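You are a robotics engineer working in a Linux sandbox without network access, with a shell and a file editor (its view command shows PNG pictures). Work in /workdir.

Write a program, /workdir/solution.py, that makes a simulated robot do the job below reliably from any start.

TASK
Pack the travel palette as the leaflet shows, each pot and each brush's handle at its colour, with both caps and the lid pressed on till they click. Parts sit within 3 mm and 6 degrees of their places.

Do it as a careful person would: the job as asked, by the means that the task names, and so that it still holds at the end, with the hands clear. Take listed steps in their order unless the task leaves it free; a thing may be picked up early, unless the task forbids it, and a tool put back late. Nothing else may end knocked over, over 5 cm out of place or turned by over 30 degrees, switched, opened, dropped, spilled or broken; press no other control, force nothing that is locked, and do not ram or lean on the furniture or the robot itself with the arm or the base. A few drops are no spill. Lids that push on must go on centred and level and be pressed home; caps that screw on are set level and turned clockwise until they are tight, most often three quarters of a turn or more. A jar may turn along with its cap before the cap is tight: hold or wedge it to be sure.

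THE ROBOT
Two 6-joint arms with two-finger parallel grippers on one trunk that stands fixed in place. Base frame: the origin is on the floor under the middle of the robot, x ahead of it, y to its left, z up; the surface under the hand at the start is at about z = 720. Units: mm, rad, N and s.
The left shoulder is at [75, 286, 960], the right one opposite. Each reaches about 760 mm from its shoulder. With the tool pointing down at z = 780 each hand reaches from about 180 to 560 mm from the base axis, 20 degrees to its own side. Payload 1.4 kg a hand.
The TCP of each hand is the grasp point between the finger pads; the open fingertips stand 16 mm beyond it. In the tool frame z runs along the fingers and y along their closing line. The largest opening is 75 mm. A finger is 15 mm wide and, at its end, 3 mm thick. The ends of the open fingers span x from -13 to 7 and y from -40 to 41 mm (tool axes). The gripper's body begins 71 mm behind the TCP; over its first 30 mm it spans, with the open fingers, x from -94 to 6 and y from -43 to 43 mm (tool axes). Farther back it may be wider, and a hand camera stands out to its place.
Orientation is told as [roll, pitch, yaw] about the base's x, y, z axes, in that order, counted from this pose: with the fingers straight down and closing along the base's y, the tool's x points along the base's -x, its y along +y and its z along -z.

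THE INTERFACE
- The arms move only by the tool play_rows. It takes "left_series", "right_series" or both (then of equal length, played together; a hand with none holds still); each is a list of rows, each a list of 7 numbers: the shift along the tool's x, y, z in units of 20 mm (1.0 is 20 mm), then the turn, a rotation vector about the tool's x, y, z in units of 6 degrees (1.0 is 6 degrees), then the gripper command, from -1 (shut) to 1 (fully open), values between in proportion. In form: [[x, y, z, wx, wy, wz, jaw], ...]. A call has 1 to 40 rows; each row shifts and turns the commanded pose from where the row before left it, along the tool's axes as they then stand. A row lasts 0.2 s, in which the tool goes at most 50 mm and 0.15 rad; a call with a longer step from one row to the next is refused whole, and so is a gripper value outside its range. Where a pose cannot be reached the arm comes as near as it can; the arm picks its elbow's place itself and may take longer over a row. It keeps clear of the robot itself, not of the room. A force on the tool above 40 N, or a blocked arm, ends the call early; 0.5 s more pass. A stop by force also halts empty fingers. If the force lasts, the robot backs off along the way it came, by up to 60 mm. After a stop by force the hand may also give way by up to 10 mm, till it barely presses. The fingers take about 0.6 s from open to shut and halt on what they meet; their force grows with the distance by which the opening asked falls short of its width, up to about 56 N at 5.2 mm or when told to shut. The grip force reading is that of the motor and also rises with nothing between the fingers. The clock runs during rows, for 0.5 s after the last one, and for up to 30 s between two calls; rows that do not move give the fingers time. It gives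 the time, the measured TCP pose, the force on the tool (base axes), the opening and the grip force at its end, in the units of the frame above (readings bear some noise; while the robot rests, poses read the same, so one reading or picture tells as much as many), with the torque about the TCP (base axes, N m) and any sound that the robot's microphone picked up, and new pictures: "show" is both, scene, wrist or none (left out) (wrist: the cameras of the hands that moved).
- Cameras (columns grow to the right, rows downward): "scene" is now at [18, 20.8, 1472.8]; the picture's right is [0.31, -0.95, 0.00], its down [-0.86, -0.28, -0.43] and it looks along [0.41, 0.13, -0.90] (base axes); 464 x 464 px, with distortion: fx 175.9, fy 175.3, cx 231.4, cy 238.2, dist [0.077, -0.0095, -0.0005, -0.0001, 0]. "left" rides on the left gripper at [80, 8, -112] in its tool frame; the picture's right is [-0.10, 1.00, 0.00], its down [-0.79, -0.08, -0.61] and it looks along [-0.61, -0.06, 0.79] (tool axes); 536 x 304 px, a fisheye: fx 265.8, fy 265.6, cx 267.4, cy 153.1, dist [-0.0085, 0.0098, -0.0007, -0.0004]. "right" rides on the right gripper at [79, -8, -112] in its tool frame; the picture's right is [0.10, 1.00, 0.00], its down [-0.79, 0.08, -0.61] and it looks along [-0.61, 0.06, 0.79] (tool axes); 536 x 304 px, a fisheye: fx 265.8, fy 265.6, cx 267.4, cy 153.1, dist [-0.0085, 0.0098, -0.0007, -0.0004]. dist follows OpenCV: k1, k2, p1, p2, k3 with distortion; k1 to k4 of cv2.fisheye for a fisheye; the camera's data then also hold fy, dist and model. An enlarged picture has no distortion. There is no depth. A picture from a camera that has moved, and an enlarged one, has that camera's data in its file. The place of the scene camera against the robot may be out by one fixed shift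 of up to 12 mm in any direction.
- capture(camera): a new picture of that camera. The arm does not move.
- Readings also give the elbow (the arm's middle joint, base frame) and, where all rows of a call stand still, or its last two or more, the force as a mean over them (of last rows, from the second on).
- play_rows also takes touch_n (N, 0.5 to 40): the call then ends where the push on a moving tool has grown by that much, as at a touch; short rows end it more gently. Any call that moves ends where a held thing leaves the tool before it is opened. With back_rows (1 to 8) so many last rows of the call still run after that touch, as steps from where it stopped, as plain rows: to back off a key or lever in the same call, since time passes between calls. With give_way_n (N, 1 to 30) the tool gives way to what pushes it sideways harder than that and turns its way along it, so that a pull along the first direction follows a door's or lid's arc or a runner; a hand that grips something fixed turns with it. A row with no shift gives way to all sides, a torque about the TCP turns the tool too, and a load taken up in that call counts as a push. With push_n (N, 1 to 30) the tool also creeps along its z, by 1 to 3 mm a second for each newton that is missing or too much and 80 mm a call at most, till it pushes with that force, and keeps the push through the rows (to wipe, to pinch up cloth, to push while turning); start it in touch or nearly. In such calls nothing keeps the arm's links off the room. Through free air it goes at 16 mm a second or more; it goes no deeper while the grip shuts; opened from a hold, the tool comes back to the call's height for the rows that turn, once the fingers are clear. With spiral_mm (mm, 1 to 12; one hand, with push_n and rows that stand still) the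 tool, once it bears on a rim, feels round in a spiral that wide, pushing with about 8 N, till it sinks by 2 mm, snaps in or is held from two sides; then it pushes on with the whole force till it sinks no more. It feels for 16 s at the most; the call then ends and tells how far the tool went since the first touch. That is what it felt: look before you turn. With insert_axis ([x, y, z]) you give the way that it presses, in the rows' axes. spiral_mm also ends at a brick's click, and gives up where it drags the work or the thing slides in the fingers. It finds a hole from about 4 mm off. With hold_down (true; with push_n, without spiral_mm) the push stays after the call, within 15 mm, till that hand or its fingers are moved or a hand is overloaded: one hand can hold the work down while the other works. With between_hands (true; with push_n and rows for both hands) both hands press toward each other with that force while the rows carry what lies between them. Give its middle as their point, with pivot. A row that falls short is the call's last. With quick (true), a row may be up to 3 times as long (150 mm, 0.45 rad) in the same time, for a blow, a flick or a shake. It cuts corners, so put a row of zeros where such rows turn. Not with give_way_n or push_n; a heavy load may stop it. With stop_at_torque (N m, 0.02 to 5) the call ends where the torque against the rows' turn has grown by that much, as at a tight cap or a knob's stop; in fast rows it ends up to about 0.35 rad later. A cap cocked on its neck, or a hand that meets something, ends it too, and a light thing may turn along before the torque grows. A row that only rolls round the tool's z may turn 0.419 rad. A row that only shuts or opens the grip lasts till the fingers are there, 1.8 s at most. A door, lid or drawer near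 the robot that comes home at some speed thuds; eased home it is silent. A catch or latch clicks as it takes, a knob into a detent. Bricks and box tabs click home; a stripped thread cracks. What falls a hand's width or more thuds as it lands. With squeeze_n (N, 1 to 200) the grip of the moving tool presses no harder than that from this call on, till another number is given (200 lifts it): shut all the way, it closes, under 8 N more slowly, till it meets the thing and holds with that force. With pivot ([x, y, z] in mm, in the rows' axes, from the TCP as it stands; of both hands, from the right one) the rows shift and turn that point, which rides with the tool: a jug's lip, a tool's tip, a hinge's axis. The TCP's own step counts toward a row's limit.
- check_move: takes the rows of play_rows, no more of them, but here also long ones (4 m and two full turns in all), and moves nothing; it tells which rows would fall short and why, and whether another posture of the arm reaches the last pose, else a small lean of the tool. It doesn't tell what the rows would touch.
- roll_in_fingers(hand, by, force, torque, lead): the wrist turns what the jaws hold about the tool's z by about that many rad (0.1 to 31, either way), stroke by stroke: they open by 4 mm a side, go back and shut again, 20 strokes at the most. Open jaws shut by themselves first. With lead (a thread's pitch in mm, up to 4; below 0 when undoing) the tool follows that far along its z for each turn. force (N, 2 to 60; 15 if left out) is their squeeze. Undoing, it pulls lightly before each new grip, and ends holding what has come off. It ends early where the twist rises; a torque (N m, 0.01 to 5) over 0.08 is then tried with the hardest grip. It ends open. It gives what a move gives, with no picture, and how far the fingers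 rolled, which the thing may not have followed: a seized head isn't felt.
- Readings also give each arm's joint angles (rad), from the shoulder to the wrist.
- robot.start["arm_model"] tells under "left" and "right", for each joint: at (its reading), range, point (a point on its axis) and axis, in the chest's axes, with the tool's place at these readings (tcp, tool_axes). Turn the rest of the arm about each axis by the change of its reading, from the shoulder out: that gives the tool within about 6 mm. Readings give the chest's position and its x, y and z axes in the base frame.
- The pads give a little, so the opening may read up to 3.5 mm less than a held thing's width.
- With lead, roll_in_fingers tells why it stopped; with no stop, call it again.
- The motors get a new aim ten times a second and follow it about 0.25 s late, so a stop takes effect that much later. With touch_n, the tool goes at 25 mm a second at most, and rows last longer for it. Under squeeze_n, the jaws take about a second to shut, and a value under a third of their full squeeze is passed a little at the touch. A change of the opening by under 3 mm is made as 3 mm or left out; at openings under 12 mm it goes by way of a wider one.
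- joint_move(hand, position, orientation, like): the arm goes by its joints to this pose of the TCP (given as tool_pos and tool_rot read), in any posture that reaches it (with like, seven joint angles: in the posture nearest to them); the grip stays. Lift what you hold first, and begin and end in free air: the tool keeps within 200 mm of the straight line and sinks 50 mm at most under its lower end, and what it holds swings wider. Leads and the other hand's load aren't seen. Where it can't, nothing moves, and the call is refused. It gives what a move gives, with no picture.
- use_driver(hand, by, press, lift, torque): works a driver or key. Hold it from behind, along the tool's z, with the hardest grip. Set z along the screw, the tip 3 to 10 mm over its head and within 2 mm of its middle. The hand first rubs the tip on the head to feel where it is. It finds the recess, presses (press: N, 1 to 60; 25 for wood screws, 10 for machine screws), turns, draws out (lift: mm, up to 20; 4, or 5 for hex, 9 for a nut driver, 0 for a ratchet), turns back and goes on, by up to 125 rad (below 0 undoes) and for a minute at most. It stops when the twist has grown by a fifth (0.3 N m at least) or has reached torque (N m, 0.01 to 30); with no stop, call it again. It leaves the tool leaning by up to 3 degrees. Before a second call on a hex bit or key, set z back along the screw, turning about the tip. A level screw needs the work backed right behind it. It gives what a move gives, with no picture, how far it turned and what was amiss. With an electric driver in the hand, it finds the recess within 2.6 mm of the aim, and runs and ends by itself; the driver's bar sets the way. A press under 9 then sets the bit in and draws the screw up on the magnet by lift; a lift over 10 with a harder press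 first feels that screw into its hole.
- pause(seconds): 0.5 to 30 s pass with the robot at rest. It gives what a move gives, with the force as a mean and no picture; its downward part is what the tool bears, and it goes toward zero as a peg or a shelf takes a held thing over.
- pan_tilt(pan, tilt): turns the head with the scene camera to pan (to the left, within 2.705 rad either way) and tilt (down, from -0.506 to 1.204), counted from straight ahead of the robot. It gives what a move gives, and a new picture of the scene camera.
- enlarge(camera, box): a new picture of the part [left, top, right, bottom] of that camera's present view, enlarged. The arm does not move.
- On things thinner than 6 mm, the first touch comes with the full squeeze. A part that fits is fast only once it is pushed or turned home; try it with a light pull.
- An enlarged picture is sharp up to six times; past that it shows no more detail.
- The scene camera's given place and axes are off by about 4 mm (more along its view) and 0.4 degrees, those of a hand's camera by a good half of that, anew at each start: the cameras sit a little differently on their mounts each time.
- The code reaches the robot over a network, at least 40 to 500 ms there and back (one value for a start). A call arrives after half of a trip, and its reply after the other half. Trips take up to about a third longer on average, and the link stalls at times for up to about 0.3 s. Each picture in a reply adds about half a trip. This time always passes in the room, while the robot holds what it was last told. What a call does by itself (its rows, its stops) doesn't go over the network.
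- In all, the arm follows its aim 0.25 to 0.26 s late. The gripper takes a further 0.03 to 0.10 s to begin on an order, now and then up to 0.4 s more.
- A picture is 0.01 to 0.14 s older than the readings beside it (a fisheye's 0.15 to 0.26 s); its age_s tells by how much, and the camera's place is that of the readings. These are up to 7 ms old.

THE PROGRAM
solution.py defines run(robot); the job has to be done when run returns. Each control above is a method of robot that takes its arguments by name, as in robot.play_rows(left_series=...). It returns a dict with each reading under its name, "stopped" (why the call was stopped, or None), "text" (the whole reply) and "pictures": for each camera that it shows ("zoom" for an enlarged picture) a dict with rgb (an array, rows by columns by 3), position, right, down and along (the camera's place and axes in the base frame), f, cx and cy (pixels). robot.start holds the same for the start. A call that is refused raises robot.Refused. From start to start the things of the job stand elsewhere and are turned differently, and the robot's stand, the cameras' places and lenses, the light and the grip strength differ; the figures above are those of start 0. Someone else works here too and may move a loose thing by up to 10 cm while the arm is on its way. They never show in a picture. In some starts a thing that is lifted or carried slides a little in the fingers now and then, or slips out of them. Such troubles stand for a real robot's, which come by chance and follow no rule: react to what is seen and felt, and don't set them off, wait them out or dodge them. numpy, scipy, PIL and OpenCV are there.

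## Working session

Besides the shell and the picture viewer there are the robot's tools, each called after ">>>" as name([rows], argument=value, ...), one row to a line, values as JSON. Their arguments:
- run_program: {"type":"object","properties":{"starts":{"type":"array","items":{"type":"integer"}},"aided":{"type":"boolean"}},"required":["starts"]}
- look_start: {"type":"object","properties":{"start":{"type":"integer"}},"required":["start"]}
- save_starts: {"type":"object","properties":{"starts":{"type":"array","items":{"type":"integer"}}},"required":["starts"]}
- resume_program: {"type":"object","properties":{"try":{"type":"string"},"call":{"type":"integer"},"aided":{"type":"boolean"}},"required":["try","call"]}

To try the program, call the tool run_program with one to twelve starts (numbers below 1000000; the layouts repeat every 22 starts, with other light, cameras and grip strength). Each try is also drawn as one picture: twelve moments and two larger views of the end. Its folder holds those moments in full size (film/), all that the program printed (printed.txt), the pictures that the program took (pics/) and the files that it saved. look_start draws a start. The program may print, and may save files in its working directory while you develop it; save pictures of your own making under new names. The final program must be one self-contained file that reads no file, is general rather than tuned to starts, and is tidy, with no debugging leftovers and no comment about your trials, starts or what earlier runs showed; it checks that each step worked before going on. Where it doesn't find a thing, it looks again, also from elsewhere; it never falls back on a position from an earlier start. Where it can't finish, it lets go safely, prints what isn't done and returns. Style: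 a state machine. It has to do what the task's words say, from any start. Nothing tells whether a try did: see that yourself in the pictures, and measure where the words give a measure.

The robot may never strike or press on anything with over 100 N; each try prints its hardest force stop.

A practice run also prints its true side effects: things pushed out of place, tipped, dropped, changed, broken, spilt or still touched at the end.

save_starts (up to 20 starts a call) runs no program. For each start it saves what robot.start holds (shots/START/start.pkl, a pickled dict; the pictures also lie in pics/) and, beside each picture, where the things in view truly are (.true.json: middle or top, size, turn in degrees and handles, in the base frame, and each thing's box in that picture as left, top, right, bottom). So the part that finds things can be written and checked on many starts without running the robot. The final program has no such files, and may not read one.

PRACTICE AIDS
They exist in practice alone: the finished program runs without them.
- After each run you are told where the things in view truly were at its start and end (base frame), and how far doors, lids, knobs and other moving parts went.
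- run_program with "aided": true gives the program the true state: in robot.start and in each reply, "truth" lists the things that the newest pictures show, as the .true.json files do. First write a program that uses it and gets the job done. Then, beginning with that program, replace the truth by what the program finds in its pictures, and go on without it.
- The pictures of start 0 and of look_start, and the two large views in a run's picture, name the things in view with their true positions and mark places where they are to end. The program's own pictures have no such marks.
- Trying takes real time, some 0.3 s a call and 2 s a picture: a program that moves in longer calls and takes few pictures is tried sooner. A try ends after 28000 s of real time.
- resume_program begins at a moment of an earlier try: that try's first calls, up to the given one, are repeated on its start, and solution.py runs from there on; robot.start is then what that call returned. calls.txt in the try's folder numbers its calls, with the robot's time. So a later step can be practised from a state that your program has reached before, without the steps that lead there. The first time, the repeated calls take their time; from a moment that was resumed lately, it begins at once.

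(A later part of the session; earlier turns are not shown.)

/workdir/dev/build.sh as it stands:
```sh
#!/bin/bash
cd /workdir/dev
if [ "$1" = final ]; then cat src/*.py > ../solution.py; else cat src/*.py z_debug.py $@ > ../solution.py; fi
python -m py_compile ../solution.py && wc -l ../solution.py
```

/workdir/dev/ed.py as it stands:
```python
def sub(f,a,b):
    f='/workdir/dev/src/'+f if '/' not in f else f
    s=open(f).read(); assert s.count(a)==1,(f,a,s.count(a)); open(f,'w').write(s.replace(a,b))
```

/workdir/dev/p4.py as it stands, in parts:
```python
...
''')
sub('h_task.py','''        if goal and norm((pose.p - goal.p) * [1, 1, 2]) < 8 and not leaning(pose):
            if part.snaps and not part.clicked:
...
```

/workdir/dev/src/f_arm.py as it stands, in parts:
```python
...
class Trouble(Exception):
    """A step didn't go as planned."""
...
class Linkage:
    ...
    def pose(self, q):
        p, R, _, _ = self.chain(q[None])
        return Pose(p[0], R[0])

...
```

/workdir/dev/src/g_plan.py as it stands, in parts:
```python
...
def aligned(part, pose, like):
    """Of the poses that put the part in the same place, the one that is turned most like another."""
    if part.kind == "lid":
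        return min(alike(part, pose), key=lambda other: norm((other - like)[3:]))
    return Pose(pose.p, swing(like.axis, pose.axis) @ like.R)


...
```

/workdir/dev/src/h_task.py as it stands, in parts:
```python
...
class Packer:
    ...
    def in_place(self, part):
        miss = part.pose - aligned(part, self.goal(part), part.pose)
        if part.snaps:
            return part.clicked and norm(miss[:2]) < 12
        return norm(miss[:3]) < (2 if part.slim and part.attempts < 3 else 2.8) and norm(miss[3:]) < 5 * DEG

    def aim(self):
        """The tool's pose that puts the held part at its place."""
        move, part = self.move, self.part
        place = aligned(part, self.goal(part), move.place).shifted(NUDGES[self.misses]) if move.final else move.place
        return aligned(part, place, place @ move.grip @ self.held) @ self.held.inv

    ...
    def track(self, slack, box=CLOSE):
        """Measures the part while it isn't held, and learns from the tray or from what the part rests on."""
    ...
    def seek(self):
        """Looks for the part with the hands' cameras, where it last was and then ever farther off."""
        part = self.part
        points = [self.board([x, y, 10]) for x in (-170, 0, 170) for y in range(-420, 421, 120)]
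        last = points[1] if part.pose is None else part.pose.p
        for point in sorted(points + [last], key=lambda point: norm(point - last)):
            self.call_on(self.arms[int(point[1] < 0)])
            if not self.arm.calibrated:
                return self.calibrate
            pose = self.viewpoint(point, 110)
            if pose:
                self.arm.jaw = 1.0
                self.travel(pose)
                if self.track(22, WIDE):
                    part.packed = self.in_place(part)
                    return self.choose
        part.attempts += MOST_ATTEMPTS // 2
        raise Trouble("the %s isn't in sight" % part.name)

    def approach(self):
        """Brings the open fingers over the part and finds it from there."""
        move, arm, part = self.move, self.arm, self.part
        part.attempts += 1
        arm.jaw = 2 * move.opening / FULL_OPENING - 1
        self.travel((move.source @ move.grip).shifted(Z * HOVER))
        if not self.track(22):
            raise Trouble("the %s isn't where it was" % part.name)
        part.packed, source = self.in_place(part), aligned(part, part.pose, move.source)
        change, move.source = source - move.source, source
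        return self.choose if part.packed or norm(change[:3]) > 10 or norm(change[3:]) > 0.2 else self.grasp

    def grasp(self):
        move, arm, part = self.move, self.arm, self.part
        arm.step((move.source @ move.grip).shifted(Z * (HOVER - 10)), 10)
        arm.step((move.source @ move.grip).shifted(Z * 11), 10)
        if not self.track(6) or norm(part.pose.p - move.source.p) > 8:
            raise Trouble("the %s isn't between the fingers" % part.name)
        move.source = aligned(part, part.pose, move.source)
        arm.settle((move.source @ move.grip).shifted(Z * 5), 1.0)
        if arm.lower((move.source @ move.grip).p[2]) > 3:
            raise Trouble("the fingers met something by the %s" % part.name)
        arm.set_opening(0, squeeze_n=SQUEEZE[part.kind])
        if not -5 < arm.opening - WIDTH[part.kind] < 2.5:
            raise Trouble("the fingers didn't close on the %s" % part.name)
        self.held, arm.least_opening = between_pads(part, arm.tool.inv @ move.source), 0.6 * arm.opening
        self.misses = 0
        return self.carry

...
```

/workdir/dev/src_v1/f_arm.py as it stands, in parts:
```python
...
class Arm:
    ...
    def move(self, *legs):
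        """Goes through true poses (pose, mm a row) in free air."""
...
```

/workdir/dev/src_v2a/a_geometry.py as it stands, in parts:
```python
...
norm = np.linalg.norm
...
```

```bash
cd /workdir/dev && cat z_debug.py && cat src/e_ground.py src/d_parts.py | head -c 22000
```

```text
# ======== development wrapper
import pickle, time, traceback
np.set_printoptions(precision=1, suppress=True, linewidth=220)
_LOG = []
class _Spy:
    def __init__(s, robot): s._r = robot; s.start = robot.start; s.Refused = robot.Refused; s.n = 0; s.t = 0; s.truth = {}
    def __getattr__(s, name):
        f = getattr(s._r, name)
        def call(**k):
            s.n += 1
            try: r = f(**k)
            except s.Refused as e:
                _LOG.append((name, k, str(e))); raise
            c = dict(r); c['pictures'] = {a: {**b, 'rgb': int(b['rgb'].sum())} for a, b in (r.get('pictures') or {}).items()}
            _LOG.append((name, k, c)); s.t = r.get('time_s', s.t)
            s.truth.update({t['name']: t for t in r.get('truth') or []})
            odd = {a: b for a, b in r.items() if b and ('sound' in a or 'hear' in a or a == 'stopped')}
            if odd: print('   #%d' % s.n, odd)
            return r
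        return call
def _yp(P): return '%d/%d' % (np.degrees(np.arctan2(-P.R[0, 1], P.R[1, 1])), np.degrees(np.arcsin(-P.R[2, 0])))
def _d(v): return np.r_[v[:3], np.degrees(v[3:])]
def _wrap(name, after, cls=None):
    cls = cls or Packer; f = getattr(cls, name)
    def g(self, *a, **k):
        r = f(self, *a, **k); after(self, r, *a); return r
    g.__name__ = name; setattr(cls, name, g)
def _plan(P, r):
    m = P.move
    if m and P.part: print('#%d %.0fs PLAN %s %s %s>%s %s' % (P.robot.n, P.robot.t, P.part.name, m.arm.hand, _yp(m.source @ m.grip), _yp(m.place @ m.grip), 'final' if m.final else m.place.p))
_wrap('choose', _plan)
_wrap('survey', lambda P, r: print('#%d SURVEY tray' % P.robot.n, P.tray.p, 'lost', [p.name for p in P.parts if p.lost], 'packed', sum(p.packed for p in P.parts)))
_wrap('grasp', lambda P, r: print('  #%d grasp open %.1f' % (P.robot.n, P.arm.opening), _d(P.held - P.move.grip.inv)))
_wrap('inspect', lambda P, r: print('  #%d inspect' % P.robot.n, int(r), 'held', _d(P.held - P.move.grip.inv), 'to go', _d(P.aim() - P.arm.tool), 'misfit %.1f' % P.misfit()))
_wrap('seek', lambda P, r: print('#%d SEEK' % P.robot.n, P.part.name, r.__name__))
_wrap('lift_again', lambda P, r: print('  #%d AGAIN' % P.robot.n, P.part.name))
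_wrap('set_tray', lambda P, r, a: print('  #%d TRAY' % P.robot.n, P.tray.p))
def _ver(P, r):
    p = P.part
    if P.move.final: print('  #%d VERIFY %s %s' % (P.robot.n, p.name, 'ok' if p.packed else 'NOT'), _d(p.pose - aligned(p, P.goal(p), p.pose)))
_wrap('verify', _ver)
_FIT = {}
_wrap('sight', lambda P, r, *a: _FIT.update(f=r))
_wrap('anchor', lambda P, r, *a: _FIT.update(a=r))
_tr = Packer.track
def _track(P, *a):
    b = P.part.pose; r = _tr(P, *a); f = _FIT['f']
    print('  #%d track' % P.robot.n, 'A%d' % _FIT['a'], *(('s%.2f c%.2f' % (f.support, f.colour), P.part.pose.p - (b.p if b else 0), 'z%.1f tilt%.0f' % (P.part.pose.p[2], np.degrees(angle_between(P.part.pose.axis, Z)))) if r else ('NONE',)))
    return r
Packer.track = _track
_l = Arm.lower
def _lower(s, h):
    b = s.tool; aim = PK.aim() if PK.held is not None else b; g = _l(s, h)
    print('  #%d lower from' % s.robot.n, (aim - b)[:2], 'to', _d(aim - s.tool)[[0, 1, 3, 4, 5]], 'gap %.1f F %.1f' % (g, s.push)); return g
Arm.lower = _lower
_pr = Arm.press
def _press(s):
    b = s.tool; r = _pr(s); print('  #%d press' % s.robot.n, r, _d(s.tool - b), 'F %.1f' % s.push); return r
Arm.press = _press
_SNAP = []
def _pp(P): return None if P is None else (P.p.copy(), P.R.copy())
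_lk = Arm.look
def _look(s, *a, **k):
    v = _lk(s, *a, **k); P = PK; m = P.move
    _SNAP.append(dict(n=s.robot.n, hand=s.hand, tool=_pp(s.tool), mount=_pp(s.mount), opening=s.opening, balance=s.balance, calibrated=s.calibrated, q=s.q, lash=s.lash, reading=_pp(s.reading),
        errors=s.errors.copy(), doubt=s.doubt.astype('f4'), parts=[(_pp(p.pose), p.packed, p.clicked, p.lost) for p in P.parts], part=P.parts.index(P.part) if P.part else None, held=_pp(P.held), tray=_pp(P.tray), board=_pp(P.board),
        move=m and (_pp(m.grip), _pp(m.source), _pp(m.place), m.final), where=[f.name for f in traceback.extract_stack()[-7:-1] if f.name not in ('g', '_track')], truth={a: dict(b) for a, b in s.robot.truth.items() if 'shirt' not in a}))
    return v
Arm.look = _look
def _main(P): P.run()
def run(robot):
    import sys, io
    global PK
    spy = _Spy(robot); t0 = time.process_time(); live = 'FAKE' not in globals(); out = sys.stdout
    if live: sys.stdout = io.StringIO()
    try:
        PK = Packer(spy); _main(PK)
        if live: PK.head.look(PK.tray, TRAY_AREA)
    except Exception: print('CRASH', traceback.format_exc())
    print('END calls %d time %.0f cpu %.0f packed %d' % (spy.n, spy.t, time.process_time() - t0, sum(p.packed for p in PK.parts)))
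    if live:
        text, sys.stdout = sys.stdout.getvalue(), out
        open('debug.txt', 'w').write(text); pickle.dump(_SNAP, open('snap.pkl', 'wb')); pickle.dump((dict(robot.start), _LOG), open('log.pkl', 'wb'))
        print('\n'.join([l[:110] for l in text.splitlines() if l[:5] in ('Troub', 'CRASH', 'END c', 'Not d')][-6:]))
# ---------------------------------------------------------------- heights

class Ground:
    """A map of heights in the world, on a millimetre grid in the board's frame."""
    LOW, SIZE = np.array([-330, -660]), (760, 1320)

    def __init__(self, board, heights):
        self.board, self.heights, self.grown = board, heights, {}

    @classmethod
    def bare(cls, board, tray):
        """The table, the board, the leaflet, the brush rests and the empty tray."""
        ground = cls(board, np.full(cls.SIZE, TABLE_Z, np.float32))
        ground.fill(board, *centred(BOARD_HALF), 0)
        for x in range(*LEAFLET[:2]):
            ground.fill(board, x, x + 1, *LEAFLET[2:], TABLE_Z - BOARD_Z + (x - LEAFLET[0]) * LEAFLET_SLOPE)
        for x in REST_X:
            ground.fill(board, x - RIB_HALF, x + RIB_HALF, *REST_Y, RIB_TOP + 1)
            for y in REST_SLOTS:
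                ground.fill(board, x - RIB_HALF, x + RIB_HALF, y - 6, y + 6, NOTCH + 1)
        ground.fill(tray, -LIP_INNER[0], LIP_INNER[0], DIVIDER[0], LIP_INNER[1], DECK)
        ground.fill(tray, -LIP_INNER[0], LIP_INNER[0], -LIP_INNER[1], DIVIDER[0], BAY_FLOOR)
        ground.fill(tray, *MIXING, MIXING_FLOOR)
        for well in WELLS.values():
            ground.draw(ground.heights, tray(circle(well, 19, around(32))[0]), BOARD_Z + WELL_FLOOR)
        for box in sorted(TRAY_WALLS, key=lambda box: box[5]):
            ground.fill(tray, *box[:4], box[5])
        return ground

    def cells(self, points):
        index = np.round(self.board.inv(points)[..., :2] - self.LOW).astype(int)
        return np.clip(index[..., 0], 0, self.SIZE[0] - 1), np.clip(index[..., 1], 0, self.SIZE[1] - 1)

    def draw(self, heights, points, z):
        return cv2.fillConvexPoly(heights, cv2.convexHull(np.int32(np.c_[self.cells(points)][:, ::-1])), float(z))

    def fill(self, frame, x0, x1, y0, y1, z):
        self.draw(self.heights, frame(corners_of((x0, x1, y0, y1, 0, 0))), BOARD_Z + z)

    def with_parts(self, parts):
        heights = self.heights.copy()
        for part in parts:
            for points in map(part.pose, part.shape.solids):
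                np.maximum(heights, self.draw(np.zeros_like(heights), points, points[:, 2].max()), out=heights)
        return Ground(self.board, heights)

    def under(self, points, margin=0):
        """The greatest height within a margin of each point."""
        if margin not in self.grown:
            disc = cv2.getStructuringElement(cv2.MORPH_ELLIPSE, (2 * margin + 1,) * 2)
            self.grown[margin] = cv2.dilate(self.heights, disc)
        return self.grown[margin][self.cells(points)]

    def uneven(self, point):
        return np.ptp(self.under(circle(point, 24, around(24))[0])) > 4

    def stances(self, part, point, doubt):
        """The ways in which a pot or cap may stand, lean or lie near a point."""
        if part.kind == "pot":
            ways = [*tipped([90], 16), turn(X * np.pi)] + [*tipped([25], 8)[1:]] * int(self.uneven(point))
            return [Pose(point, R) for R in ways]
        ways = tipped((16, 22, 28), 16)
        skin = part.shape.skin @ ways.transpose(0, 2, 1)
        places = np.vstack([circle(point, reach, around(8))[0] for reach in (0, doubt / 2, doubt)])
        heights = (self.under(places[:, None, None] + skin) - skin[..., 2]).max(2)
        return [Pose(point, ways[lowest]) for lowest in np.unique(heights.argmin(1))]

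    def seat_levels(self, part, places, R):
        """For a level part at each of these places, the heights at which it may rest."""
        if part.kind == "brush":
            floors = self.under(places[:, None] + np.outer(np.arange(-90, 50), R[:, 2])).max(1, keepdims=True)
        elif part.kind == "lid":
            floors = np.percentile(self.under(places[:, None] + part.shape.skin @ R.T), [50, 90], axis=1).T
        else:
            floors = self.under(places[:, None] + circle(0 * Z, 5, around(6))[0])
        return floors + (LID_DROP if part.kind == "lid" else -(part.shape.hull @ R[2]).min())

    def seated(self, part, pose):
        """The nearest pose in which a part rests level on the ground, or None if it seems to hover."""
        pose = squared(pose)
        rise = min(self.seat_levels(part, pose.p[None], pose.R)[0] - pose.p[2], key=abs)
        return pose.shifted(Z * rise) if abs(rise) < 14 else None

    def rested(self, part, pose, eye):
        """Slides a part along the line of sight to where it rests on the ground."""
        skin = part.shape.skin @ pose.R.T
        skin = skin[skin[:, 2] < skin[:, 2].min() + 16]
        levels = np.arange(TABLE_Z, BOARD_Z + 45) - (np.vstack(part.shape.solids) @ pose.R[2]).min()
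        places = eye + np.outer((levels - eye[2]) / (pose.p[2] - eye[2]), pose.p - eye)
        points = places[:, None] + skin
        clear = (points[..., 2] > self.under(points) - 0.6).all(1)
        level = clear & (np.abs(self.seat_levels(part, places, pose.R) - levels[:, None]) < 0.7).any(1)
        if level.any() and not leaning(pose):
            return Pose(places[level][np.abs(levels[level] - pose.p[2]).argmin()], pose.R)
        return Pose(places[np.argmax(clear)], pose.R)


# ---------------------------------------------------------------- the parts

class Turned:
    """A body of revolution about z, given by rings (z, radius, paint above it, is a sharp edge)."""

    def __init__(self, rings, bulk=()):
        self.z, self.r = (np.array([ring[i] for ring in rings], float) for i in (0, 1))
        self.paints = [ring[2] for ring in rings[:-1]]
        self.sharp = [i for i, ring in enumerate(rings) if ring[3]]
        self.normals = unit(np.c_[np.diff(self.z), -np.diff(self.r)])
        self.rings = np.array([circle(Z * z, r, around(20))[0] for z, r in zip(self.z, self.r)])
        self.hull = self.rings.reshape(-1, 3)
        self.radius = self.r.max()
        self.solids = [self.hull, *bulk]
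        run = np.r_[0, np.cumsum(np.hypot(np.diff(self.z), np.diff(self.r)))]
        self.skin = np.vstack([circle(Z * np.interp(s, run, self.z), max(np.interp(s, run, self.r) - 1, 0), around(12))[0]
                               for s in np.linspace(0, run[-1], int(run[-1] / 4))])

    def hidden(self, points, eye):
        share = (self.z - points[:, 2:]) / (eye[2] - points[:, 2:] + 1e-9)
        crossing = points[:, None, :2] + share[..., None] * (eye - points)[:, None, :2]
        return ((share > 1e-6) & (share < 1) & (norm(crossing, axis=2) < self.r - 0.4)).any(1)

    def edges(self, pose, eye):
        eye, edges = pose.inv(eye), []
        facing, distance = np.arctan2(eye[1], eye[0]), norm(eye[:2])
        for i in self.sharp:
            angles = facing + around(int(np.clip(3 * self.r[i], 14, 52)))
            points, tangents = circle(Z * self.z[i], self.r[i], angles)
            rays = unit(eye - points)
            rays = np.c_[rays[:, 0] * np.cos(angles) + rays[:, 1] * np.sin(angles), rays[:, 2]]
            seen = (rays @ self.normals[i - 1:i + 1].T > 0.15).any(1)
            edges.append((points[seen], tangents[seen]))
        for i in np.flatnonzero(np.diff(self.z) > 5) if distance > 1.5 * self.radius else ():
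            for side in (1, -1):
                angle = np.array([facing + side * np.arccos(self.r[i] / distance)])
                ends = [circle(Z * self.z[k], self.r[k], angle)[0][0] for k in (i, i + 1)]
                edges.append(segment(*ends, int((self.z[i + 1] - self.z[i]) / 3)))
        points, tangents = joined(edges)
        seen = ~self.hidden(points, eye)
        return pose(points[seen]), tangents[seen] @ pose.R.T

    def patches(self, pose, eye):
        """Convex pieces (points, paint), the farthest first."""
        level = pose.inv(eye)[2]
        below = [i for i in range(len(self.paints)) if self.z[i] + self.z[i + 1] < 2 * level]
        above = [i for i in reversed(range(len(self.paints))) if i not in below]
        return [(pose(self.rings[i:i + 2].reshape(-1, 3)), self.paints[i]) for i in above + below]


class Bar:
    """The lid's handle, along x; the clear shell under it hardly shows."""

    def __init__(self, half, paint):
        x, y, z = half
        box = np.array([-x, x, -y, y, -z, z])
        lines = [segment((-x + 2, j * y, k * z), (x - 2, j * y, k * z), 22) for j in (1, -1) for k in (1, -1)]
        lines += [segment((i * x, 1 - y, k * z), (i * x, y - 1, k * z), 7) for i in (1, -1) for k in (1, -1)]
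        lines += [segment((i * x, j * y, 1 - z), (i * x, j * y, z - 1), 5) for i in (1, -1) for j in (1, -1)]
        self.edges = edge_model(lines, box[None])
        self.hull, self.paints, self.radius = corners_of(box), [paint], y
        self.solids = [self.hull, corners_of((*centred(LID_HALF), -LID_DROP, -z))]
        self.skin = joined(rectangle(*centred(np.array(LID_HALF) - 1), -LID_DROP, 40))[0]

    def patches(self, pose, eye):
        return [(pose(self.hull), self.paints[0])]


POT_HALF, CAP_HALF, CAP_RADIUS, LID_HALF = 18.25, 5.7, 17.55, (159.0, 111.5)
LID_SHELL, HANDLE_HALF = 32.0, (39.6, 6.65, 8.0)
LID_DROP = LID_SHELL + HANDLE_HALF[2]


def pot_shape(paint, capped):
    """A pot about the middle of its capped height."""
    rings = [(0, 0, "white", False), (0, 15.3, "white", True), (1.6, 16.9, "white", True),
             (5.0, 17.05, paint, paint != "white"), (21.55, 17.15, "white", paint != "white")]
    if capped:
        rings += [(25.1, CAP_RADIUS, paint, True), (36.2, CAP_RADIUS, paint, True), (36.5, 0, None, False)]
    else:
        rings += [(24.7, 17.1, "white", True), (26.0, 13.6, "white", False), (32.8, 13.65, "white", True),
                  (32.8, 12.2, paint, paint != "white"), (32.8, 0, None, False)]
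    return Turned([(z - POT_HALF, *rest) for z, *rest in rings])


def cap_shape(paint):
    return Turned([(-CAP_HALF, 0, paint, False), (-CAP_HALF, CAP_RADIUS, paint, True),
                   (CAP_HALF - 0.3, CAP_RADIUS, paint, True), (CAP_HALF, 0, None, False)])


def brush_shape(paint):
    """A brush's handle and ferrule about the middle of the whole brush, bristles toward z."""
    rings = [(-97.5, 0, paint, False), (-97.5, 3.05, paint, True), (-50, 4.05, paint, False),
             (-20, 4.6, paint, False), (10, 5.25, paint, False),
             (45, 5.05, "brass", True), (54, 4.55, "brass", False), (54, 0, None, False)]
    return Turned(rings, [corners_of((-6, 6, -9, 9, 54, 97.5))])


@dataclass(eq=False)
class Part:
    name: str
    kind: str
    paint: str
    shape: object
    goal: Pose
    pose: Pose = None
    lost: bool = True
    packed: bool = False
    clicked: bool = False
    attempts: int = 0

    @property
    def slim(self):
        return self.kind in ("brush", "lid")

    @property
    def snaps(self):
        return self.kind in ("cap", "lid")


def leaflet_parts():
    """All parts in the leaflet's order, with their places in the tray's frame."""
    pots = {"red": "cadmium red", "green": "sap green", "black": "lamp black", "blue": "cobalt blue",
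            "yellow": "lemon yellow", "orange": "raw sienna", "brown": "burnt sienna", "white": "titanium white"}
    brushes = {"black": "short flat", "purple": "fan blender", "orange": "sable"}
    open_pots = ("white", "blue")
    parts = [Part(name + " pot", "pot", paint, pot_shape(paint, paint not in open_pots), Pose(WELLS[paint] + Z * POT_HALF))
             for paint, name in pots.items()]
    parts += [Part(paint + " pot cap", "cap", paint, cap_shape(paint), Pose(WELLS[paint] + Z * (2 * POT_HALF - CAP_HALF)))
              for paint in open_pots]
    parts += [Part(name + " brush", "brush", paint, brush_shape(paint), Pose([0, SLOTS[paint], NOTCH + 5], swing(Z, X)))
              for paint, name in brushes.items()]
    lid = Part("lid", "lid", "azure", Bar(HANDLE_HALF, "azure"), Pose(Z * (LEDGE + LID_DROP), turn(Z * np.pi / 2)))
    return parts + [lid]


def match_colours(view, part, poses, slack, free):
    """Slides each pose across the view to where the part's colours match best; gives (quality, pose) pairs."""
    cell = 1.5 if not part.slim else 1.0
    middle, depth = view.project(poses[0].p), view.depth(poses[0].p)
    step, margin = cell * view.f / depth, int(slack / cell)
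    outline = (view.project(np.vstack([pose(part.shape.hull) for pose in poses])) - middle) / step
    low = np.maximum(np.floor(outline.min(0)) - 3, -200).astype(int)
    high = np.minimum(np.ceil(outline.max(0)) + 3, 200).astype(int)
    grid = middle + step * np.stack(np.meshgrid(*(np.arange(a - margin, b + margin) for a, b in zip(low, high))), -1)
    usable = view.sample(free, grid).astype(np.float32)
    paints = sorted(set(part.shape.paints))
    maps = {paint: view.sample(view.paint(paint), grid) for paint in paints}
    results = []
    for pose in poses:
        labels = np.zeros((high - low)[::-1], np.uint8)
        for points, paint in part.shape.patches(pose, view.pose.p):
            corners = ((view.project(points) - middle) / step - low).clip(-1e3, 1e3)
            cv2.fillConvexPoly(labels, cv2.convexHull((corners * 16).astype(np.int32)), paints.index(paint) + 1, shift=4)
        body = (labels > 0).astype(np.float32)
        surround = cv2.dilate(body, np.ones((5, 5))) - body
        total = -cv2.matchTemplate(maps[part.paint] * usable, surround, cv2.TM_CCORR)
        for i, paint in enumerate(paints):
            total += cv2.matchTemplate((2 * maps[paint] - 1) * usable, np.float32(labels == i + 1), cv2.TM_CCORR)
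        total /= 0.8 * cv2.matchTemplate(usable, body, cv2.TM_CCORR) + 0.2 * body.sum() + 1
        row, column = np.unravel_index(total.argmax(), total.shape)
        shift = view.pose.R[:, :2] @ [column - margin, row - margin] * cell
        results.append((float(total.max()), pose.shifted(shift)))
    return sorted(results, key=lambda result: -result[0])


def handle_end(view, part, pose, free):
    """By how much a brush lies farther along its axis than a pose has it, going by its handle's end."""
    shifts = np.arange(-22, 22, 0.5)
    points = pose(np.outer(part.shape.z[0] + shifts, Z))
    if not view.shows(points, free).all():
        return 0.0
    pixels = view.project(points)
    colours = np.sqrt(view.sample(view.rgb, pixels) + 10) * 20
    ends = np.arange(8, len(shifts) - 16)
    step = norm(colours[ends + 2] - colours[ends - 2], axis=1)
    paint = view.sample(view.paint(part.paint), pixels)
    inside, outside = (paint[ends[:, None] + span].mean(1) for span in (np.arange(2, 16), np.arange(-8, -1)))
    likeness = step * (inside + 0.1) * (1.2 - outside)
    return shifts[ends[likeness.argmax()]] if likeness.max() > 5 else 0.0


def fit_part(view, part, pose, prior, free, mean=None):
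    """Fits a part's edges from a pose that is within about 2 mm across the view."""
    reach = float(np.clip(np.round(2.2 * view.f / view.depth(pose.p)), 2, 7))
    fit = fit_edges(view, part.shape.edges, pose, prior, (reach, (reach + 2) // 2, 2, 2), free, mean)
    if part.kind == "brush":
        shift = fit.pose.axis * handle_end(view, part, fit.pose, free)
        mean = (mean or pose).shifted(shift)
        fit = fit_edges(view, part.shape.edges, fit.pose.shifted(shift), prior, (2, 2), free, mean)
    fit.colour = match_colours(view, part, [fit.pose], 0, free)[0][0]
    return fit


def tipped(tilts, count):
    """Upright, and tipped by each of these angles (degrees) in so many directions."""
    return turn(np.vstack([0 * Z] + [circle(0 * Z, tilt * DEG, around(count))[0] for tilt in tilts]))


def leaning(pose):
    return 0.17 < abs(pose.axis[2]) < 0.985


def squared(pose):
    """The pose with its axis made plumb or level, whichever is nearer."""
    axis = unit(pose.axis * ([0, 0, 1] if abs(pose.axis[2]) > 0.5 else [1, 1, 0]))
    return Pose(pose.p, swing(pose.axis, axis) @ pose.R)


def rough_places(view, part, ground, free):
    """Lists of poses, one list for each patch of the part's colour that may be the part."""
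    cell = 1.5 if part.slim else 3.0
    height = {"pot": 20, "cap": 8, "brush": 19, "lid": LID_DROP}[part.kind]
    x0, x1, y0, y1 = WORK_AREA
    plane = ground.board(np.stack(np.meshgrid(np.arange(x0, x1, cell), np.arange(y0, y1, cell), [height]), -1)[:, :, 0])
    pixels = view.project(plane)
    flat = view.sample(view.paint(part.paint) * free, pixels) * (view.depth(plane) > 20)
    if not part.slim:
        flat = cv2.morphologyEx(flat, cv2.MORPH_TOPHAT, np.ones((23, 23)))
        blob = cv2.GaussianBlur(flat, (0, 0), 3) - 0.7 * cv2.blur(flat, (25, 25))
        peaks = np.argwhere((blob == cv2.dilate(blob, np.ones((9, 9)))) & (blob > 0.12))
        peaks = sorted(peaks, key=lambda peak: -blob[tuple(peak)])[:8]
        return [ground.stances(part, plane[tuple(peak)], 9) for peak in peaks]
    count, labels = cv2.connectedComponents(cv2.morphologyEx(np.uint8(flat > 0.5), cv2.MORPH_CLOSE, np.ones((3, 3))))
    places = []
    for label in np.flatnonzero(np.bincount(labels.ravel())[1:] > 120) + 1:
        points = plane[labels == label]
        variances, axes = np.linalg.eigh(np.cov(points.T))
        length, width = np.sqrt(12 * variances[:0:-1])
        if part.kind == "brush" and 70 < length < 190 and width < 25:
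            places += [[Pose(points.mean(0) + 22 * along, swing(Z, along))] for along in (axes[:, 2], -axes[:, 2])]
        elif part.kind == "lid" and 55 < length < 125 and width < 40:
            yaw = np.arctan2(axes[1, 2], axes[0, 2])
            places.append([Pose(points.mean(0), turn(Z * (yaw + a * DEG))) for a in range(-8, 9, 2)])
    return places


def best_stances(view, part, poses, ground, free, slack):
    """Fits the poses that suit both the ground and the colours in the view; gives fits, the best first."""
    poses = [ground.rested(part, pose, view.pose.p) for pose in poses]
    fits = []
    for quality, pose in match_colours(view, part, poses, slack, free)[:8 if part.kind == "cap" else 4]:
        if quality > 0:
            pose = ground.rested(part, pose, view.pose.p)
            give = 0.1 if leaning(pose) else 0.025
            fit = fit_part(view, part, pose, spread(4, [give, give, 0.2]), free)
            fit.colour -= 0.25 * (leaning(pose) and part.kind == "pot")
            fits.append(fit)
    return sorted(fits, key=lambda fit: -fit.merit)


def search_part(view, part, ground, free):
    """Looks for a part all over the work area; gives one fit for each likely place, the best first."""
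    fits = []
    for poses in rough_places(view, part, ground, free):
        fits += best_stances(view, part, poses, ground, free, 25 if part.kind == "brush" else 13)[:1]
    return sorted(fits, key=lambda fit: -fit.score)
```

```bash
cd /workdir/dev && cat src/a_geometry.py src/b_view.py src/c_tray.py | head -c 29000
```

```text
"""Packs the travel palette: pots, then caps, then brushes, then the lid.

The head camera surveys the table, the hand cameras guide every grasp and every
placement, and each arm's errors are learnt from pictures of the tray.
Lengths are in mm and angles in rad. The world frame is the robot's base frame
as the head camera first sees it.
"""
import itertools
from dataclasses import dataclass, field

import cv2
import numpy as np
from scipy.spatial.transform import Rotation

# ---------------------------------------------------------------- geometry

X, Y, Z = np.eye(3)
DEG = np.pi / 180
TOOL_DOWN = np.diag([-1.0, 1.0, -1.0])
norm = np.linalg.norm


def unit(v):
    return v / (norm(v, axis=-1, keepdims=True) + 1e-12)


def turn(vector):
    return Rotation.from_rotvec(vector).as_matrix()


def turn_of(matrix):
    return Rotation.from_matrix(matrix).as_rotvec()


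def angle_between(a, b):
    return np.arctan2(norm(np.cross(a, b), axis=-1), np.sum(a * b, axis=-1))


def swing(a, b):
    """The smallest rotation that takes direction a to direction b."""
    axis = np.cross(a, b)
    if norm(axis) < 1e-9:
        axis = np.cross(a, X if abs(a[0]) < 0.9 else Y)
    return turn(unit(axis) * angle_between(a, b))


def tool_axes(yaw, pitch):
    """Fingers down, turned by yaw and pointing outward by pitch."""
    return turn(Z * yaw) @ turn(-Y * pitch) @ TOOL_DOWN


def circle(centre, radius, angles):
    """Points and tangents of a circle about the z axis."""
    c, s = np.cos(angles), np.sin(angles)
    return centre + radius * np.c_[c, s, 0 * c], np.c_[-s, c, 0 * c]


def around(count):
    return (np.arange(count) + 0.5) * 2 * np.pi / count


def segment(a, b, count):
    """Points and tangents inside the straight line from a to b."""
    a, b = np.array(a, float), np.array(b, float)
    share = np.linspace(0, 1, count + 2)[1:-1, None]
    return a + (b - a) * share, np.tile(unit(b - a), (count, 1))


def rectangle(x0, x1, y0, y1, z, count):
    corners = [(x0, y0, z), (x1, y0, z), (x1, y1, z), (x0, y1, z)]
    return [segment(corners[i - 1], corners[i], count) for i in range(4)]


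def corners_of(box):
    return np.array(list(itertools.product(box[0:2], box[2:4], box[4:6])), float)


def joined(edges):
    return np.vstack([e[0] for e in edges]), np.vstack([e[1] for e in edges])


class Pose:
    """A rigid placement: position p and rotation matrix R."""

    def __init__(self, p=(0, 0, 0), R=np.eye(3)):
        self.p, self.R = np.array(p, float), np.array(R, float)

    def __matmul__(self, other):
        return Pose(self.p + self.R @ other.p, self.R @ other.R)

    def __call__(self, points):
        return self.p + np.asarray(points, float) @ self.R.T

    def __sub__(self, other):
        """The shift and turn, in world axes, that lead from other to self."""
        return np.r_[self.p - other.p, turn_of(self.R @ other.R.T)]

    @property
    def inv(self):
        return Pose(-self.p @ self.R, self.R.T)

    @property
    def axis(self):
        return self.R[:, 2]

    def shifted(self, shift):
        return Pose(self.p + shift, self.R)

    def nudged(self, step):
        return Pose(self.p + step[:3], turn(step[3:]) @ self.R)

    def toward(self, other, share):
        return self.nudged((other - self) * share)


# ---------------------------------------------------------------- pictures

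# Ranges of hue (degrees), saturation and brightness (the board's is 1).
PAINTS = {
    "red": ((346, 367), (0.52, 2), (0.25, 9)),
    "brown": ((6, 26), (0.28, 0.73), (0.08, 0.90)),
    "orange": ((13, 35), (0.58, 2), (0.18, 9)),
    "brass": ((37, 50), (0.42, 0.72), (0.35, 9)),
    "yellow": ((44, 62), (0.58, 2), (0.25, 9)),
    "green": ((70, 118), (0.32, 2), (0.10, 9)),
    "azure": ((206, 228), (0.38, 2), (0.20, 9)),
    "blue": ((227, 260), (0.33, 2), (0.12, 9)),
    "purple": ((292, 346), (0.27, 2), (0.20, 9)),
    "white": (None, (-1, 0.26), (0.40, 9)),
    "black": (None, (-1, 0.36), (-1, 0.45)),
    "board": ((27, 44), (0.25, 0.52), (0.35, 9)),
    "table": ((90, 165), (0.09, 0.34), (0.22, 0.9)),
    "cloth": ((204, 230), (0.14, 0.40), (0.20, 9)),
}


def within(value, limits, softness):
    inside = np.minimum(value - limits[0], limits[1] - value)
    return np.clip(inside / softness + 0.5, 0, 1)


def camera_pose(picture):
    u, _, v = np.linalg.svd(np.array([picture["right"], picture["down"], picture["along"]]).T)
    return Pose(picture["position"], u @ v)


class View:
    """An enlarged (pinhole) picture and the pose of the camera that took it."""

    def __init__(self, picture, pose, balance=(1, 1, 1)):
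        self.pose = pose
        self.f = float(picture["f"])
        self.centre = np.array([picture["cx"], picture["cy"]], float)
        self.raw = cv2.GaussianBlur(picture["rgb"].astype(np.float32), (0, 0), 0.8)
        self.size = np.array(self.raw.shape[1::-1])
        self.free = np.ones(self.raw.shape[:2], np.uint8)
        self.set_balance(balance)

    def set_balance(self, balance):
        self.rgb = self.raw * np.float32(balance)
        self.hue, self.saturation, value = cv2.split(cv2.cvtColor(self.rgb + 2, cv2.COLOR_RGB2HSV))
        self.brightness, self.paints = value / np.percentile(value, 70), {}
        board = self.paint("board") > 0.9
        if board.mean() > 0.03:
            self.brightness = value / np.median(value[board])
        self.paints = {}

    def paint(self, name):
        """For each pixel, how well it matches a paint, from 0 to 1."""
        if name not in self.paints:
            hues, saturations, values = PAINTS[name]
            match = within(self.saturation, saturations, 0.1) * within(self.brightness, values, 0.14)
            if hues:
                middle = np.mean(hues)
                match *= within((self.hue - middle + 180) % 360 - 180 + middle, hues, 6)
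            else:
                match *= 1 - np.maximum(self.paint("table"), self.paint("cloth"))
            self.paints[name] = match.astype(np.float32)
        return self.paints[name]

    def depth(self, points):
        return (points - self.pose.p) @ self.pose.axis

    def project(self, points):
        local = (np.asarray(points, float) - self.pose.p) @ self.pose.R
        return local[..., :2] / np.maximum(local[..., 2:], 1.0) * self.f + self.centre

    def ray(self, pixels):
        flat = (np.asarray(pixels, float) - self.centre) / self.f
        return np.concatenate([flat, np.ones_like(flat[..., :1])], -1) @ self.pose.R.T

    def hit(self, pixels, z):
        """Where the rays through pixels meet the level plane at height z."""
        ray = self.ray(pixels)
        return self.pose.p + ray * (z - self.pose.p[2]) / np.minimum(ray[..., 2:], -1e-3)

    def sample(self, image, pixels):
        grid = np.asarray(pixels, np.float32).reshape(len(pixels), -1, 2)
        values = cv2.remap(image, grid[..., 0], grid[..., 1], cv2.INTER_LINEAR)
        return values.reshape(np.shape(pixels)[:-1] + image.shape[2:])

    def shows(self, points, free=None):
        pixels = self.project(points)
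        inside = (pixels > 3).all(-1) & (pixels < self.size - 4).all(-1) & (self.depth(points) > 20)
        column, row = np.clip(pixels, 0, self.size - 1).astype(int).T
        return inside & ((self.free if free is None else free)[row, column] > 0)

    def cover(self, mask, points, margin=0):
        """Clears the outline of a convex body in a mask."""
        points = points[self.depth(points) > 10]
        if len(points) > 2:
            hull = cv2.convexHull(np.clip(self.project(points), -4e3, 4e3).astype(np.int32))
            cv2.fillConvexPoly(mask, hull, 0)
            if margin:
                cv2.polylines(mask, [hull], True, 0, 2 * margin)


@dataclass
class Fit:
    """A body's pose as measured in one view."""
    pose: Pose
    information: np.ndarray = field(default_factory=lambda: np.zeros((6, 6)))
    matched: int = 0
    support: float = 0.0
    colour: float = 0.0

    @property
    def score(self):
        return self.support + self.colour

    @property
    def merit(self):
        """Ranks poses of the same thing: one that explains more edges is better."""
        return self.score + 1.5 * np.log(1 + self.matched)


def spread(shift, tilt):
    """The information matrix of a pose that is known to these deviations."""
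    return np.diag(1 / np.r_[np.ones(3) * shift, np.ones(3) * tilt] ** 2)


def edge_profiles(view, points, tangents, reach):
    """Contrast across projected edges, in half pixel steps from -reach to reach."""
    pixels = view.project(points)
    along = unit(view.project(points + 0.1 * tangents) - pixels)
    across = np.c_[-along[:, 1], along[:, 0]]
    steps = np.arange(-reach - 1, reach + 1.1, 0.5)
    grid = (pixels[:, None, None] + across[:, None, None] * steps[:, None, None]
            + along[:, None, None] * np.array([-1.5, 0, 1.5])[:, None])
    colours = np.sqrt(view.sample(view.rgb, grid).mean(2) + 10) * 20
    return pixels, across, steps[1:-1], norm(colours[:, 2:] - colours[:, :-2], axis=2)


def find_edges(view, points, tangents, reach):
    """For each edge point: its normal, the offset to the edge that is seen, and if there is one."""
    _, across, steps, contrast = edge_profiles(view, points, tangents, reach)
    before, middle, after = contrast[:, :-2], contrast[:, 1:-1], contrast[:, 2:]
    peaks = middle * ((middle >= before) & (middle >= after))
    best = np.argmax(np.sqrt(peaks) / (1 + (steps[1:-1] / reach) ** 2), axis=1)
    a, b, c, peak = (v[np.arange(len(points)), best] for v in (before, middle, after, peaks))
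    offset = steps[best + 1] + 0.5 * np.clip(0.5 * (a - c) / np.minimum(a - 2 * b + c, -1e-6), -1, 1)
    return across, offset, peak > 3


def pixel_rates(view, pose, points, directions):
    """How the pixels of a body's points move along directions with the body's pose."""
    local = (points - view.pose.p) @ view.pose.R
    slant = -np.sum(directions * local[:, :2], axis=1) / local[:, 2]
    rate = (np.c_[directions, slant] * view.f / local[:, 2:]) @ view.pose.R.T
    return np.c_[rate, np.cross(points - pose.p, rate)]


def fit_edges(view, edges_at, pose, prior, reaches, free=None, mean=None):
    """Moves a body till its edges lie on those of the picture."""
    mean, fit = mean or pose, Fit(pose)
    for reach in reaches:
        points, tangents = edges_at(pose, view.pose.p)
        shown = view.shows(points, free)
        if shown.sum() < 12:
            return Fit(pose)
        points, tangents = points[shown], tangents[shown]
        across, offset, found = find_edges(view, points, tangents, reach)
        rates = pixel_rates(view, pose, points, across)
        step, scale = np.zeros(6), max(0.6, reach / 4)
        for _ in range(6):
            weight = found / (1 + ((offset - rates @ step) / scale) ** 2) / (2 * scale) ** 2
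            information = (rates.T * weight) @ rates
            step = np.linalg.solve(information + prior, (rates.T * weight) @ offset - prior @ (pose - mean))
        pose = pose.nudged(step)
        matched = found & (np.abs(offset - rates @ step) < 0.9)
        fit = Fit(pose, information, int(matched.sum()), float(matched.mean()))
    return fit


def slide_edges(view, edges_at, pose, reach, free=None):
    """Shifts a body across the view to where its edges meet the most contrast."""
    points, tangents = edges_at(pose, view.pose.p)
    shown = view.shows(points, free)
    if shown.sum() < 12:
        return pose
    points = points[shown]
    _, across, steps, contrast = edge_profiles(view, points, tangents[shown], 1.5 * reach)
    contrast = cv2.GaussianBlur(np.minimum(contrast, 15), (13, 1), 2.5)
    shifts = np.array(list(itertools.product(np.arange(-reach, reach + 1), repeat=2)))
    index = np.round((shifts @ across.T - steps[0]) * 2).astype(int)
    best = shifts[np.argmax(contrast[np.arange(len(points)), index].sum(1))]
    return pose.shifted(view.pose.R[:, :2] @ best * np.median(view.depth(points)) / view.f)


# ---------------------------------------------------------------- the tray
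# The tray's frame lies under its middle on the board, x across it, y along it.

TABLE_Z, BOARD_Z = 720.0, 729.0
BOARD_HALF = (165.0, 440.0)
WORK_AREA = (-235, 290, -530, 530)
LEAFLET, LEAFLET_SLOPE = (183, 345, -175, 285), 1.75
REST_X, REST_Y, REST_SLOTS = (-54.5, 27.4), (-303, -188), (-199.5, -246, -291.5)
DECK, WELL_FLOOR, BAY_FLOOR, MIXING_FLOOR, LEDGE, LIP = 15.2, 4.4, 4.8, 7.7, 17.4, 26.0
WELL_X, WELL_RADIUS, DOT_X, BAY_DOT_X = 75.0, 18.16, 45.65, -73.22
WELL_Y = 122.56 - 54.07 * np.arange(4)
WELLS = {paint: np.array([side * WELL_X, y, WELL_FLOOR])
         for side, paints in ((1, ("blue", "black", "green", "red")),
                              (-1, ("white", "brown", "orange", "yellow")))
         for paint, y in zip(paints, WELL_Y)}
SLOTS = {"black": -85.63, "purple": -111.6, "orange": -137.6}
MIXING = (-34.24, 34.24, -58.74, 141.61)
LIP_INNER, LIP_OUTER, LEDGE_OUTER = (103.77, 151.36), (107.26, 154.98), (111.3, 159.1)
DIVIDER = (-71.87, -68.33)
RIBS = ((34.45, 6.5), (-47.31, 5.45))
RIB_HALF, NOTCH, RIB_TOP = 2.87, 14.0, 20.1
DOTS = ([(paint, np.array([np.sign(well[0]) * DOT_X + 1, well[1], DECK])) for paint, well in WELLS.items()]
        + [(paint, np.array([BAY_DOT_X - 1, y, BAY_FLOOR])) for paint, y in SLOTS.items()])


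def centred(half):
    return (-half[0], half[0], -half[1], half[1])


def frame_boxes(inner, outer, top):
    return [(-outer[0], outer[0], -outer[1], -inner[1], 0, top), (-outer[0], outer[0], inner[1], outer[1], 0, top),
            (-outer[0], -inner[0], -outer[1], outer[1], 0, top), (inner[0], outer[0], -outer[1], outer[1], 0, top)]


def tray_walls():
    boxes = frame_boxes(LIP_INNER, LEDGE_OUTER, LEDGE) + frame_boxes(LIP_INNER, LIP_OUTER, LIP)
    boxes.append((-LIP_INNER[0], LIP_INNER[0], *DIVIDER, 0, LIP))
    for x, half in RIBS:
        boxes.append((x - RIB_HALF, x + RIB_HALF, -LIP_INNER[1], DIVIDER[0], 0, NOTCH))
        ends = [DIVIDER[0]] + [y + side * half for y in SLOTS.values() for side in (1, -1)] + [-LIP_INNER[1]]
        boxes += [(x - RIB_HALF, x + RIB_HALF, low, high, 0, RIB_TOP) for high, low in zip(ends[::2], ends[1::2])]
    return np.array(boxes)


def dab(x, y, z, first, second):
    """The outline of a colour dot, which is two overlapping discs (dx, dy, radius)."""
    return [circle(np.array([x + dx, y + dy, z]), radius, np.radians(angles))
            for (dx, dy, radius), angles in ((first, np.arange(34, 200, 22.5)), (second, np.arange(236, 360, 22.5)))]


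def tray_marks():
    """Edges that can't be mistaken for their neighbours."""
    edges = rectangle(*MIXING, DECK, 30)
    for x, y, _ in WELLS.values():
        edges.append(circle(np.array([x, y, DECK]), WELL_RADIUS, around(32)))
        edges += dab(np.sign(x) * DOT_X, y, DECK, (0.35, 1.25, 6.18), (1.83, -1.43, 5.8))
    for y in SLOTS.values():
        edges += dab(BAY_DOT_X, y, BAY_FLOOR, (-1.88, 1.24, 7.87), (0.01, -1.91, 7.31))
    return edges


def tray_lines():
    edges = (rectangle(*centred(LIP_OUTER), LIP, 40) + rectangle(*centred(LIP_INNER), LIP, 40)
             + rectangle(*centred(LEDGE_OUTER), LEDGE, 40))
    edges += [segment((-LIP_INNER[0], y, LIP), (LIP_INNER[0], y, LIP), 30) for y in DIVIDER]
    for (x, half), y, side in itertools.product(RIBS, SLOTS.values(), (-1, 1)):
        edges.append(segment((x + side * RIB_HALF, y - half, NOTCH), (x + side * RIB_HALF, y + half, NOTCH), 3))
        edges.append(segment((x - RIB_HALF, y + side * half, RIB_TOP), (x + RIB_HALF, y + side * half, RIB_TOP), 2))
    return edges


TRAY_WALLS = tray_walls()


def behind_boxes(points, eye, boxes):
    rays = unit(eye - points)[:, None] + 1e-9
    low, high = ((side - points[:, None]) / rays for side in (boxes[:, 0::2] + 0.05, boxes[:, 1::2] - 0.05))
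    enter, leave = np.minimum(low, high).max(2), np.maximum(low, high).min(2)
    return ((leave > enter) & (leave > 0)).any(1)


def edge_model(edges, boxes):
    """A function that gives those edges of a body which its boxes don't hide."""
    points, tangents = joined(edges)

    def edges_at(pose, eye):
        seen = ~behind_boxes(points, pose.inv(eye), boxes)
        return pose(points[seen]), tangents[seen] @ pose.R.T
    return edges_at


TRAY_MARKS = edge_model(tray_marks(), TRAY_WALLS)
TRAY_EDGES = edge_model(tray_marks() + tray_lines(), TRAY_WALLS)


def search_tray(view, guess, reach, turns):
    """Finds the pattern of colour dots within reach of a guess; gives a rough pose or None."""
    cell, slack = 2.0, 5
    axis = np.arange(-reach - 190, reach + 190, cell)
    plane = np.stack(np.meshgrid(axis, axis, [DECK], indexing="ij"), -1)[:, :, 0]
    pixels = view.project(guess(plane))
    dots = [dot for dot in DOTS if dot[0] not in ("white", "black")]
    white = view.sample(view.paint("white"), pixels)
    spots, loose = {}, {}
    for paint in {dot[0] for dot in dots}:
        flat = view.sample(view.paint(paint), pixels)
        spots[paint] = (cv2.GaussianBlur(flat, (0, 0), 1.5) - 1.3 * cv2.blur(flat, (13, 13))) * cv2.blur(white, (13, 13))
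        loose[paint] = cv2.GaussianBlur(cv2.dilate(spots[paint].clip(0, 0.2), np.ones((slack, slack))), (0, 0), 1)
    span, best = int(2 * reach / cell), (0, None)
    for angle in turns:
        starts = [np.round((turn(Z * angle) @ point + 190)[:2] / cell).astype(int) for _, point in dots]
        total = sum(loose[paint][i:i + span, j:j + span] for (paint, _), (i, j) in zip(dots, starts))
        if total.max() > best[0]:
            best = total.max(), np.array(starts) + np.unravel_index(total.argmax(), total.shape), angle, total
    if best[1] is None:
        return None
    pairs = []
    for (paint, point), (i, j) in zip(dots, best[1]):
        patch = spots[paint][i - slack:i + slack + 1, j - slack:j + slack + 1]
        if patch.max() > 0.05:
            weight = (patch - 0.5 * patch.max()).clip(0)[..., None]
            near = pixels[i - slack:i + slack + 1, j - slack:j + slack + 1]
            pairs.append((point, (near * weight).sum((0, 1)) / weight.sum()))
    if len(pairs) < 3:
        return None
    shift = np.array(np.unravel_index(best[3].argmax(), best[3].shape)) * cell - reach
    start = pose = guess @ Pose([*shift, 0], turn(Z * best[2]))
    points, seen = (np.array(column) for column in zip(*pairs))
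    prior = spread(15, 0.05)
    for _ in range(5):
        miss = seen - view.project(pose(points))
        weight = np.tile(1 / (1 + norm(miss, axis=1) ** 2 / 9), 2)
        rates = np.vstack([pixel_rates(view, pose, pose(points), np.tile(d, (len(points), 1))) for d in np.eye(2)])
        pose = pose.nudged(np.linalg.solve((rates.T * weight) @ rates + prior,
                                           (rates.T * weight) @ miss.T.ravel() - prior @ (pose - start)))
    return pose


def fit_tray(view, pose, prior, free=None, reach=6):
    rough = fit_edges(view, TRAY_MARKS, pose, prior, (reach, (reach + 2) / 2), free)
    return fit_edges(view, TRAY_EDGES, rough.pose, prior, (3, 2, 2), free, pose)


def white_balance(view, tray):
    """Gains that make the tray's deck grey, or None if too little of it shows."""
    points = tray([(side * x, y, DECK) for side in (1, -1) for x in (45, 58, 92) for y in WELL_Y[1:] + 27])
    points = points[view.shows(points)]
    if len(points) < 5:
        return None
    colours = view.sample(view.raw, view.project(points))
    return np.median(colours.mean(1, keepdims=True) / colours, axis=0)
```

```bash
cd /workdir/dev && python - <<'E'
from ed import sub
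sub('h_task.py','''        part.packed, source = self.in_place(part), aligned(part, part.pose, move.source)
        change, move.source = source - move.source, source
        return self.choose if part.packed or norm(change[:3]) > 10 or norm(change[3:]) > 0.2 else self.grasp
''','''        part.packed = self.in_place(part)
        return self.grasp if self.as_planned() and not part.packed else self.choose
''')
sub('h_task.py','''        if not self.track(6) or norm(part.pose.p - move.source.p) > 8:
            raise Trouble("the %s isn't between the fingers" % part.name)
        move.source = aligned(part, part.pose, move.source)
''','''        if not self.track(6):
            raise Trouble("the %s isn't between the fingers" % part.name)
        if not self.as_planned():
            return self.choose
''')
sub('h_task.py','''    def aim(self):
''','''    def as_planned(self):
        """Takes the part's newest pose into the move; tells whether the plan still suits it."""
        source = aligned(self.part, self.part.pose, self.move.source)
        change, self.move.source = source - self.move.source, source
        return norm(change[:3]) < 10 and norm(change[3:]) < 0.2

    def aim(self):
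''')
sub('h_task.py','''        move, arm, part = self.move, self.arm, self.part
        part.attempts += 1
''','''        move, arm, part = self.move, self.arm, self.part
        part.attempts += 1
''')
E
sed -i "s/_wrap('grasp', lambda P, r: print('  #%d grasp open %.1f' % (P.robot.n, P.arm.opening), _d(P.held - P.move.grip.inv)))/_wrap('grasp', lambda P, r: print('  #%d grasp open %.1f' % (P.robot.n, P.arm.opening), 'REPLAN' if P.held is None else _d(P.held - P.move.grip.inv)))/" z_debug.py
./build.sh && cp -r src src_v2b
```

```text
1970 ../solution.py
```

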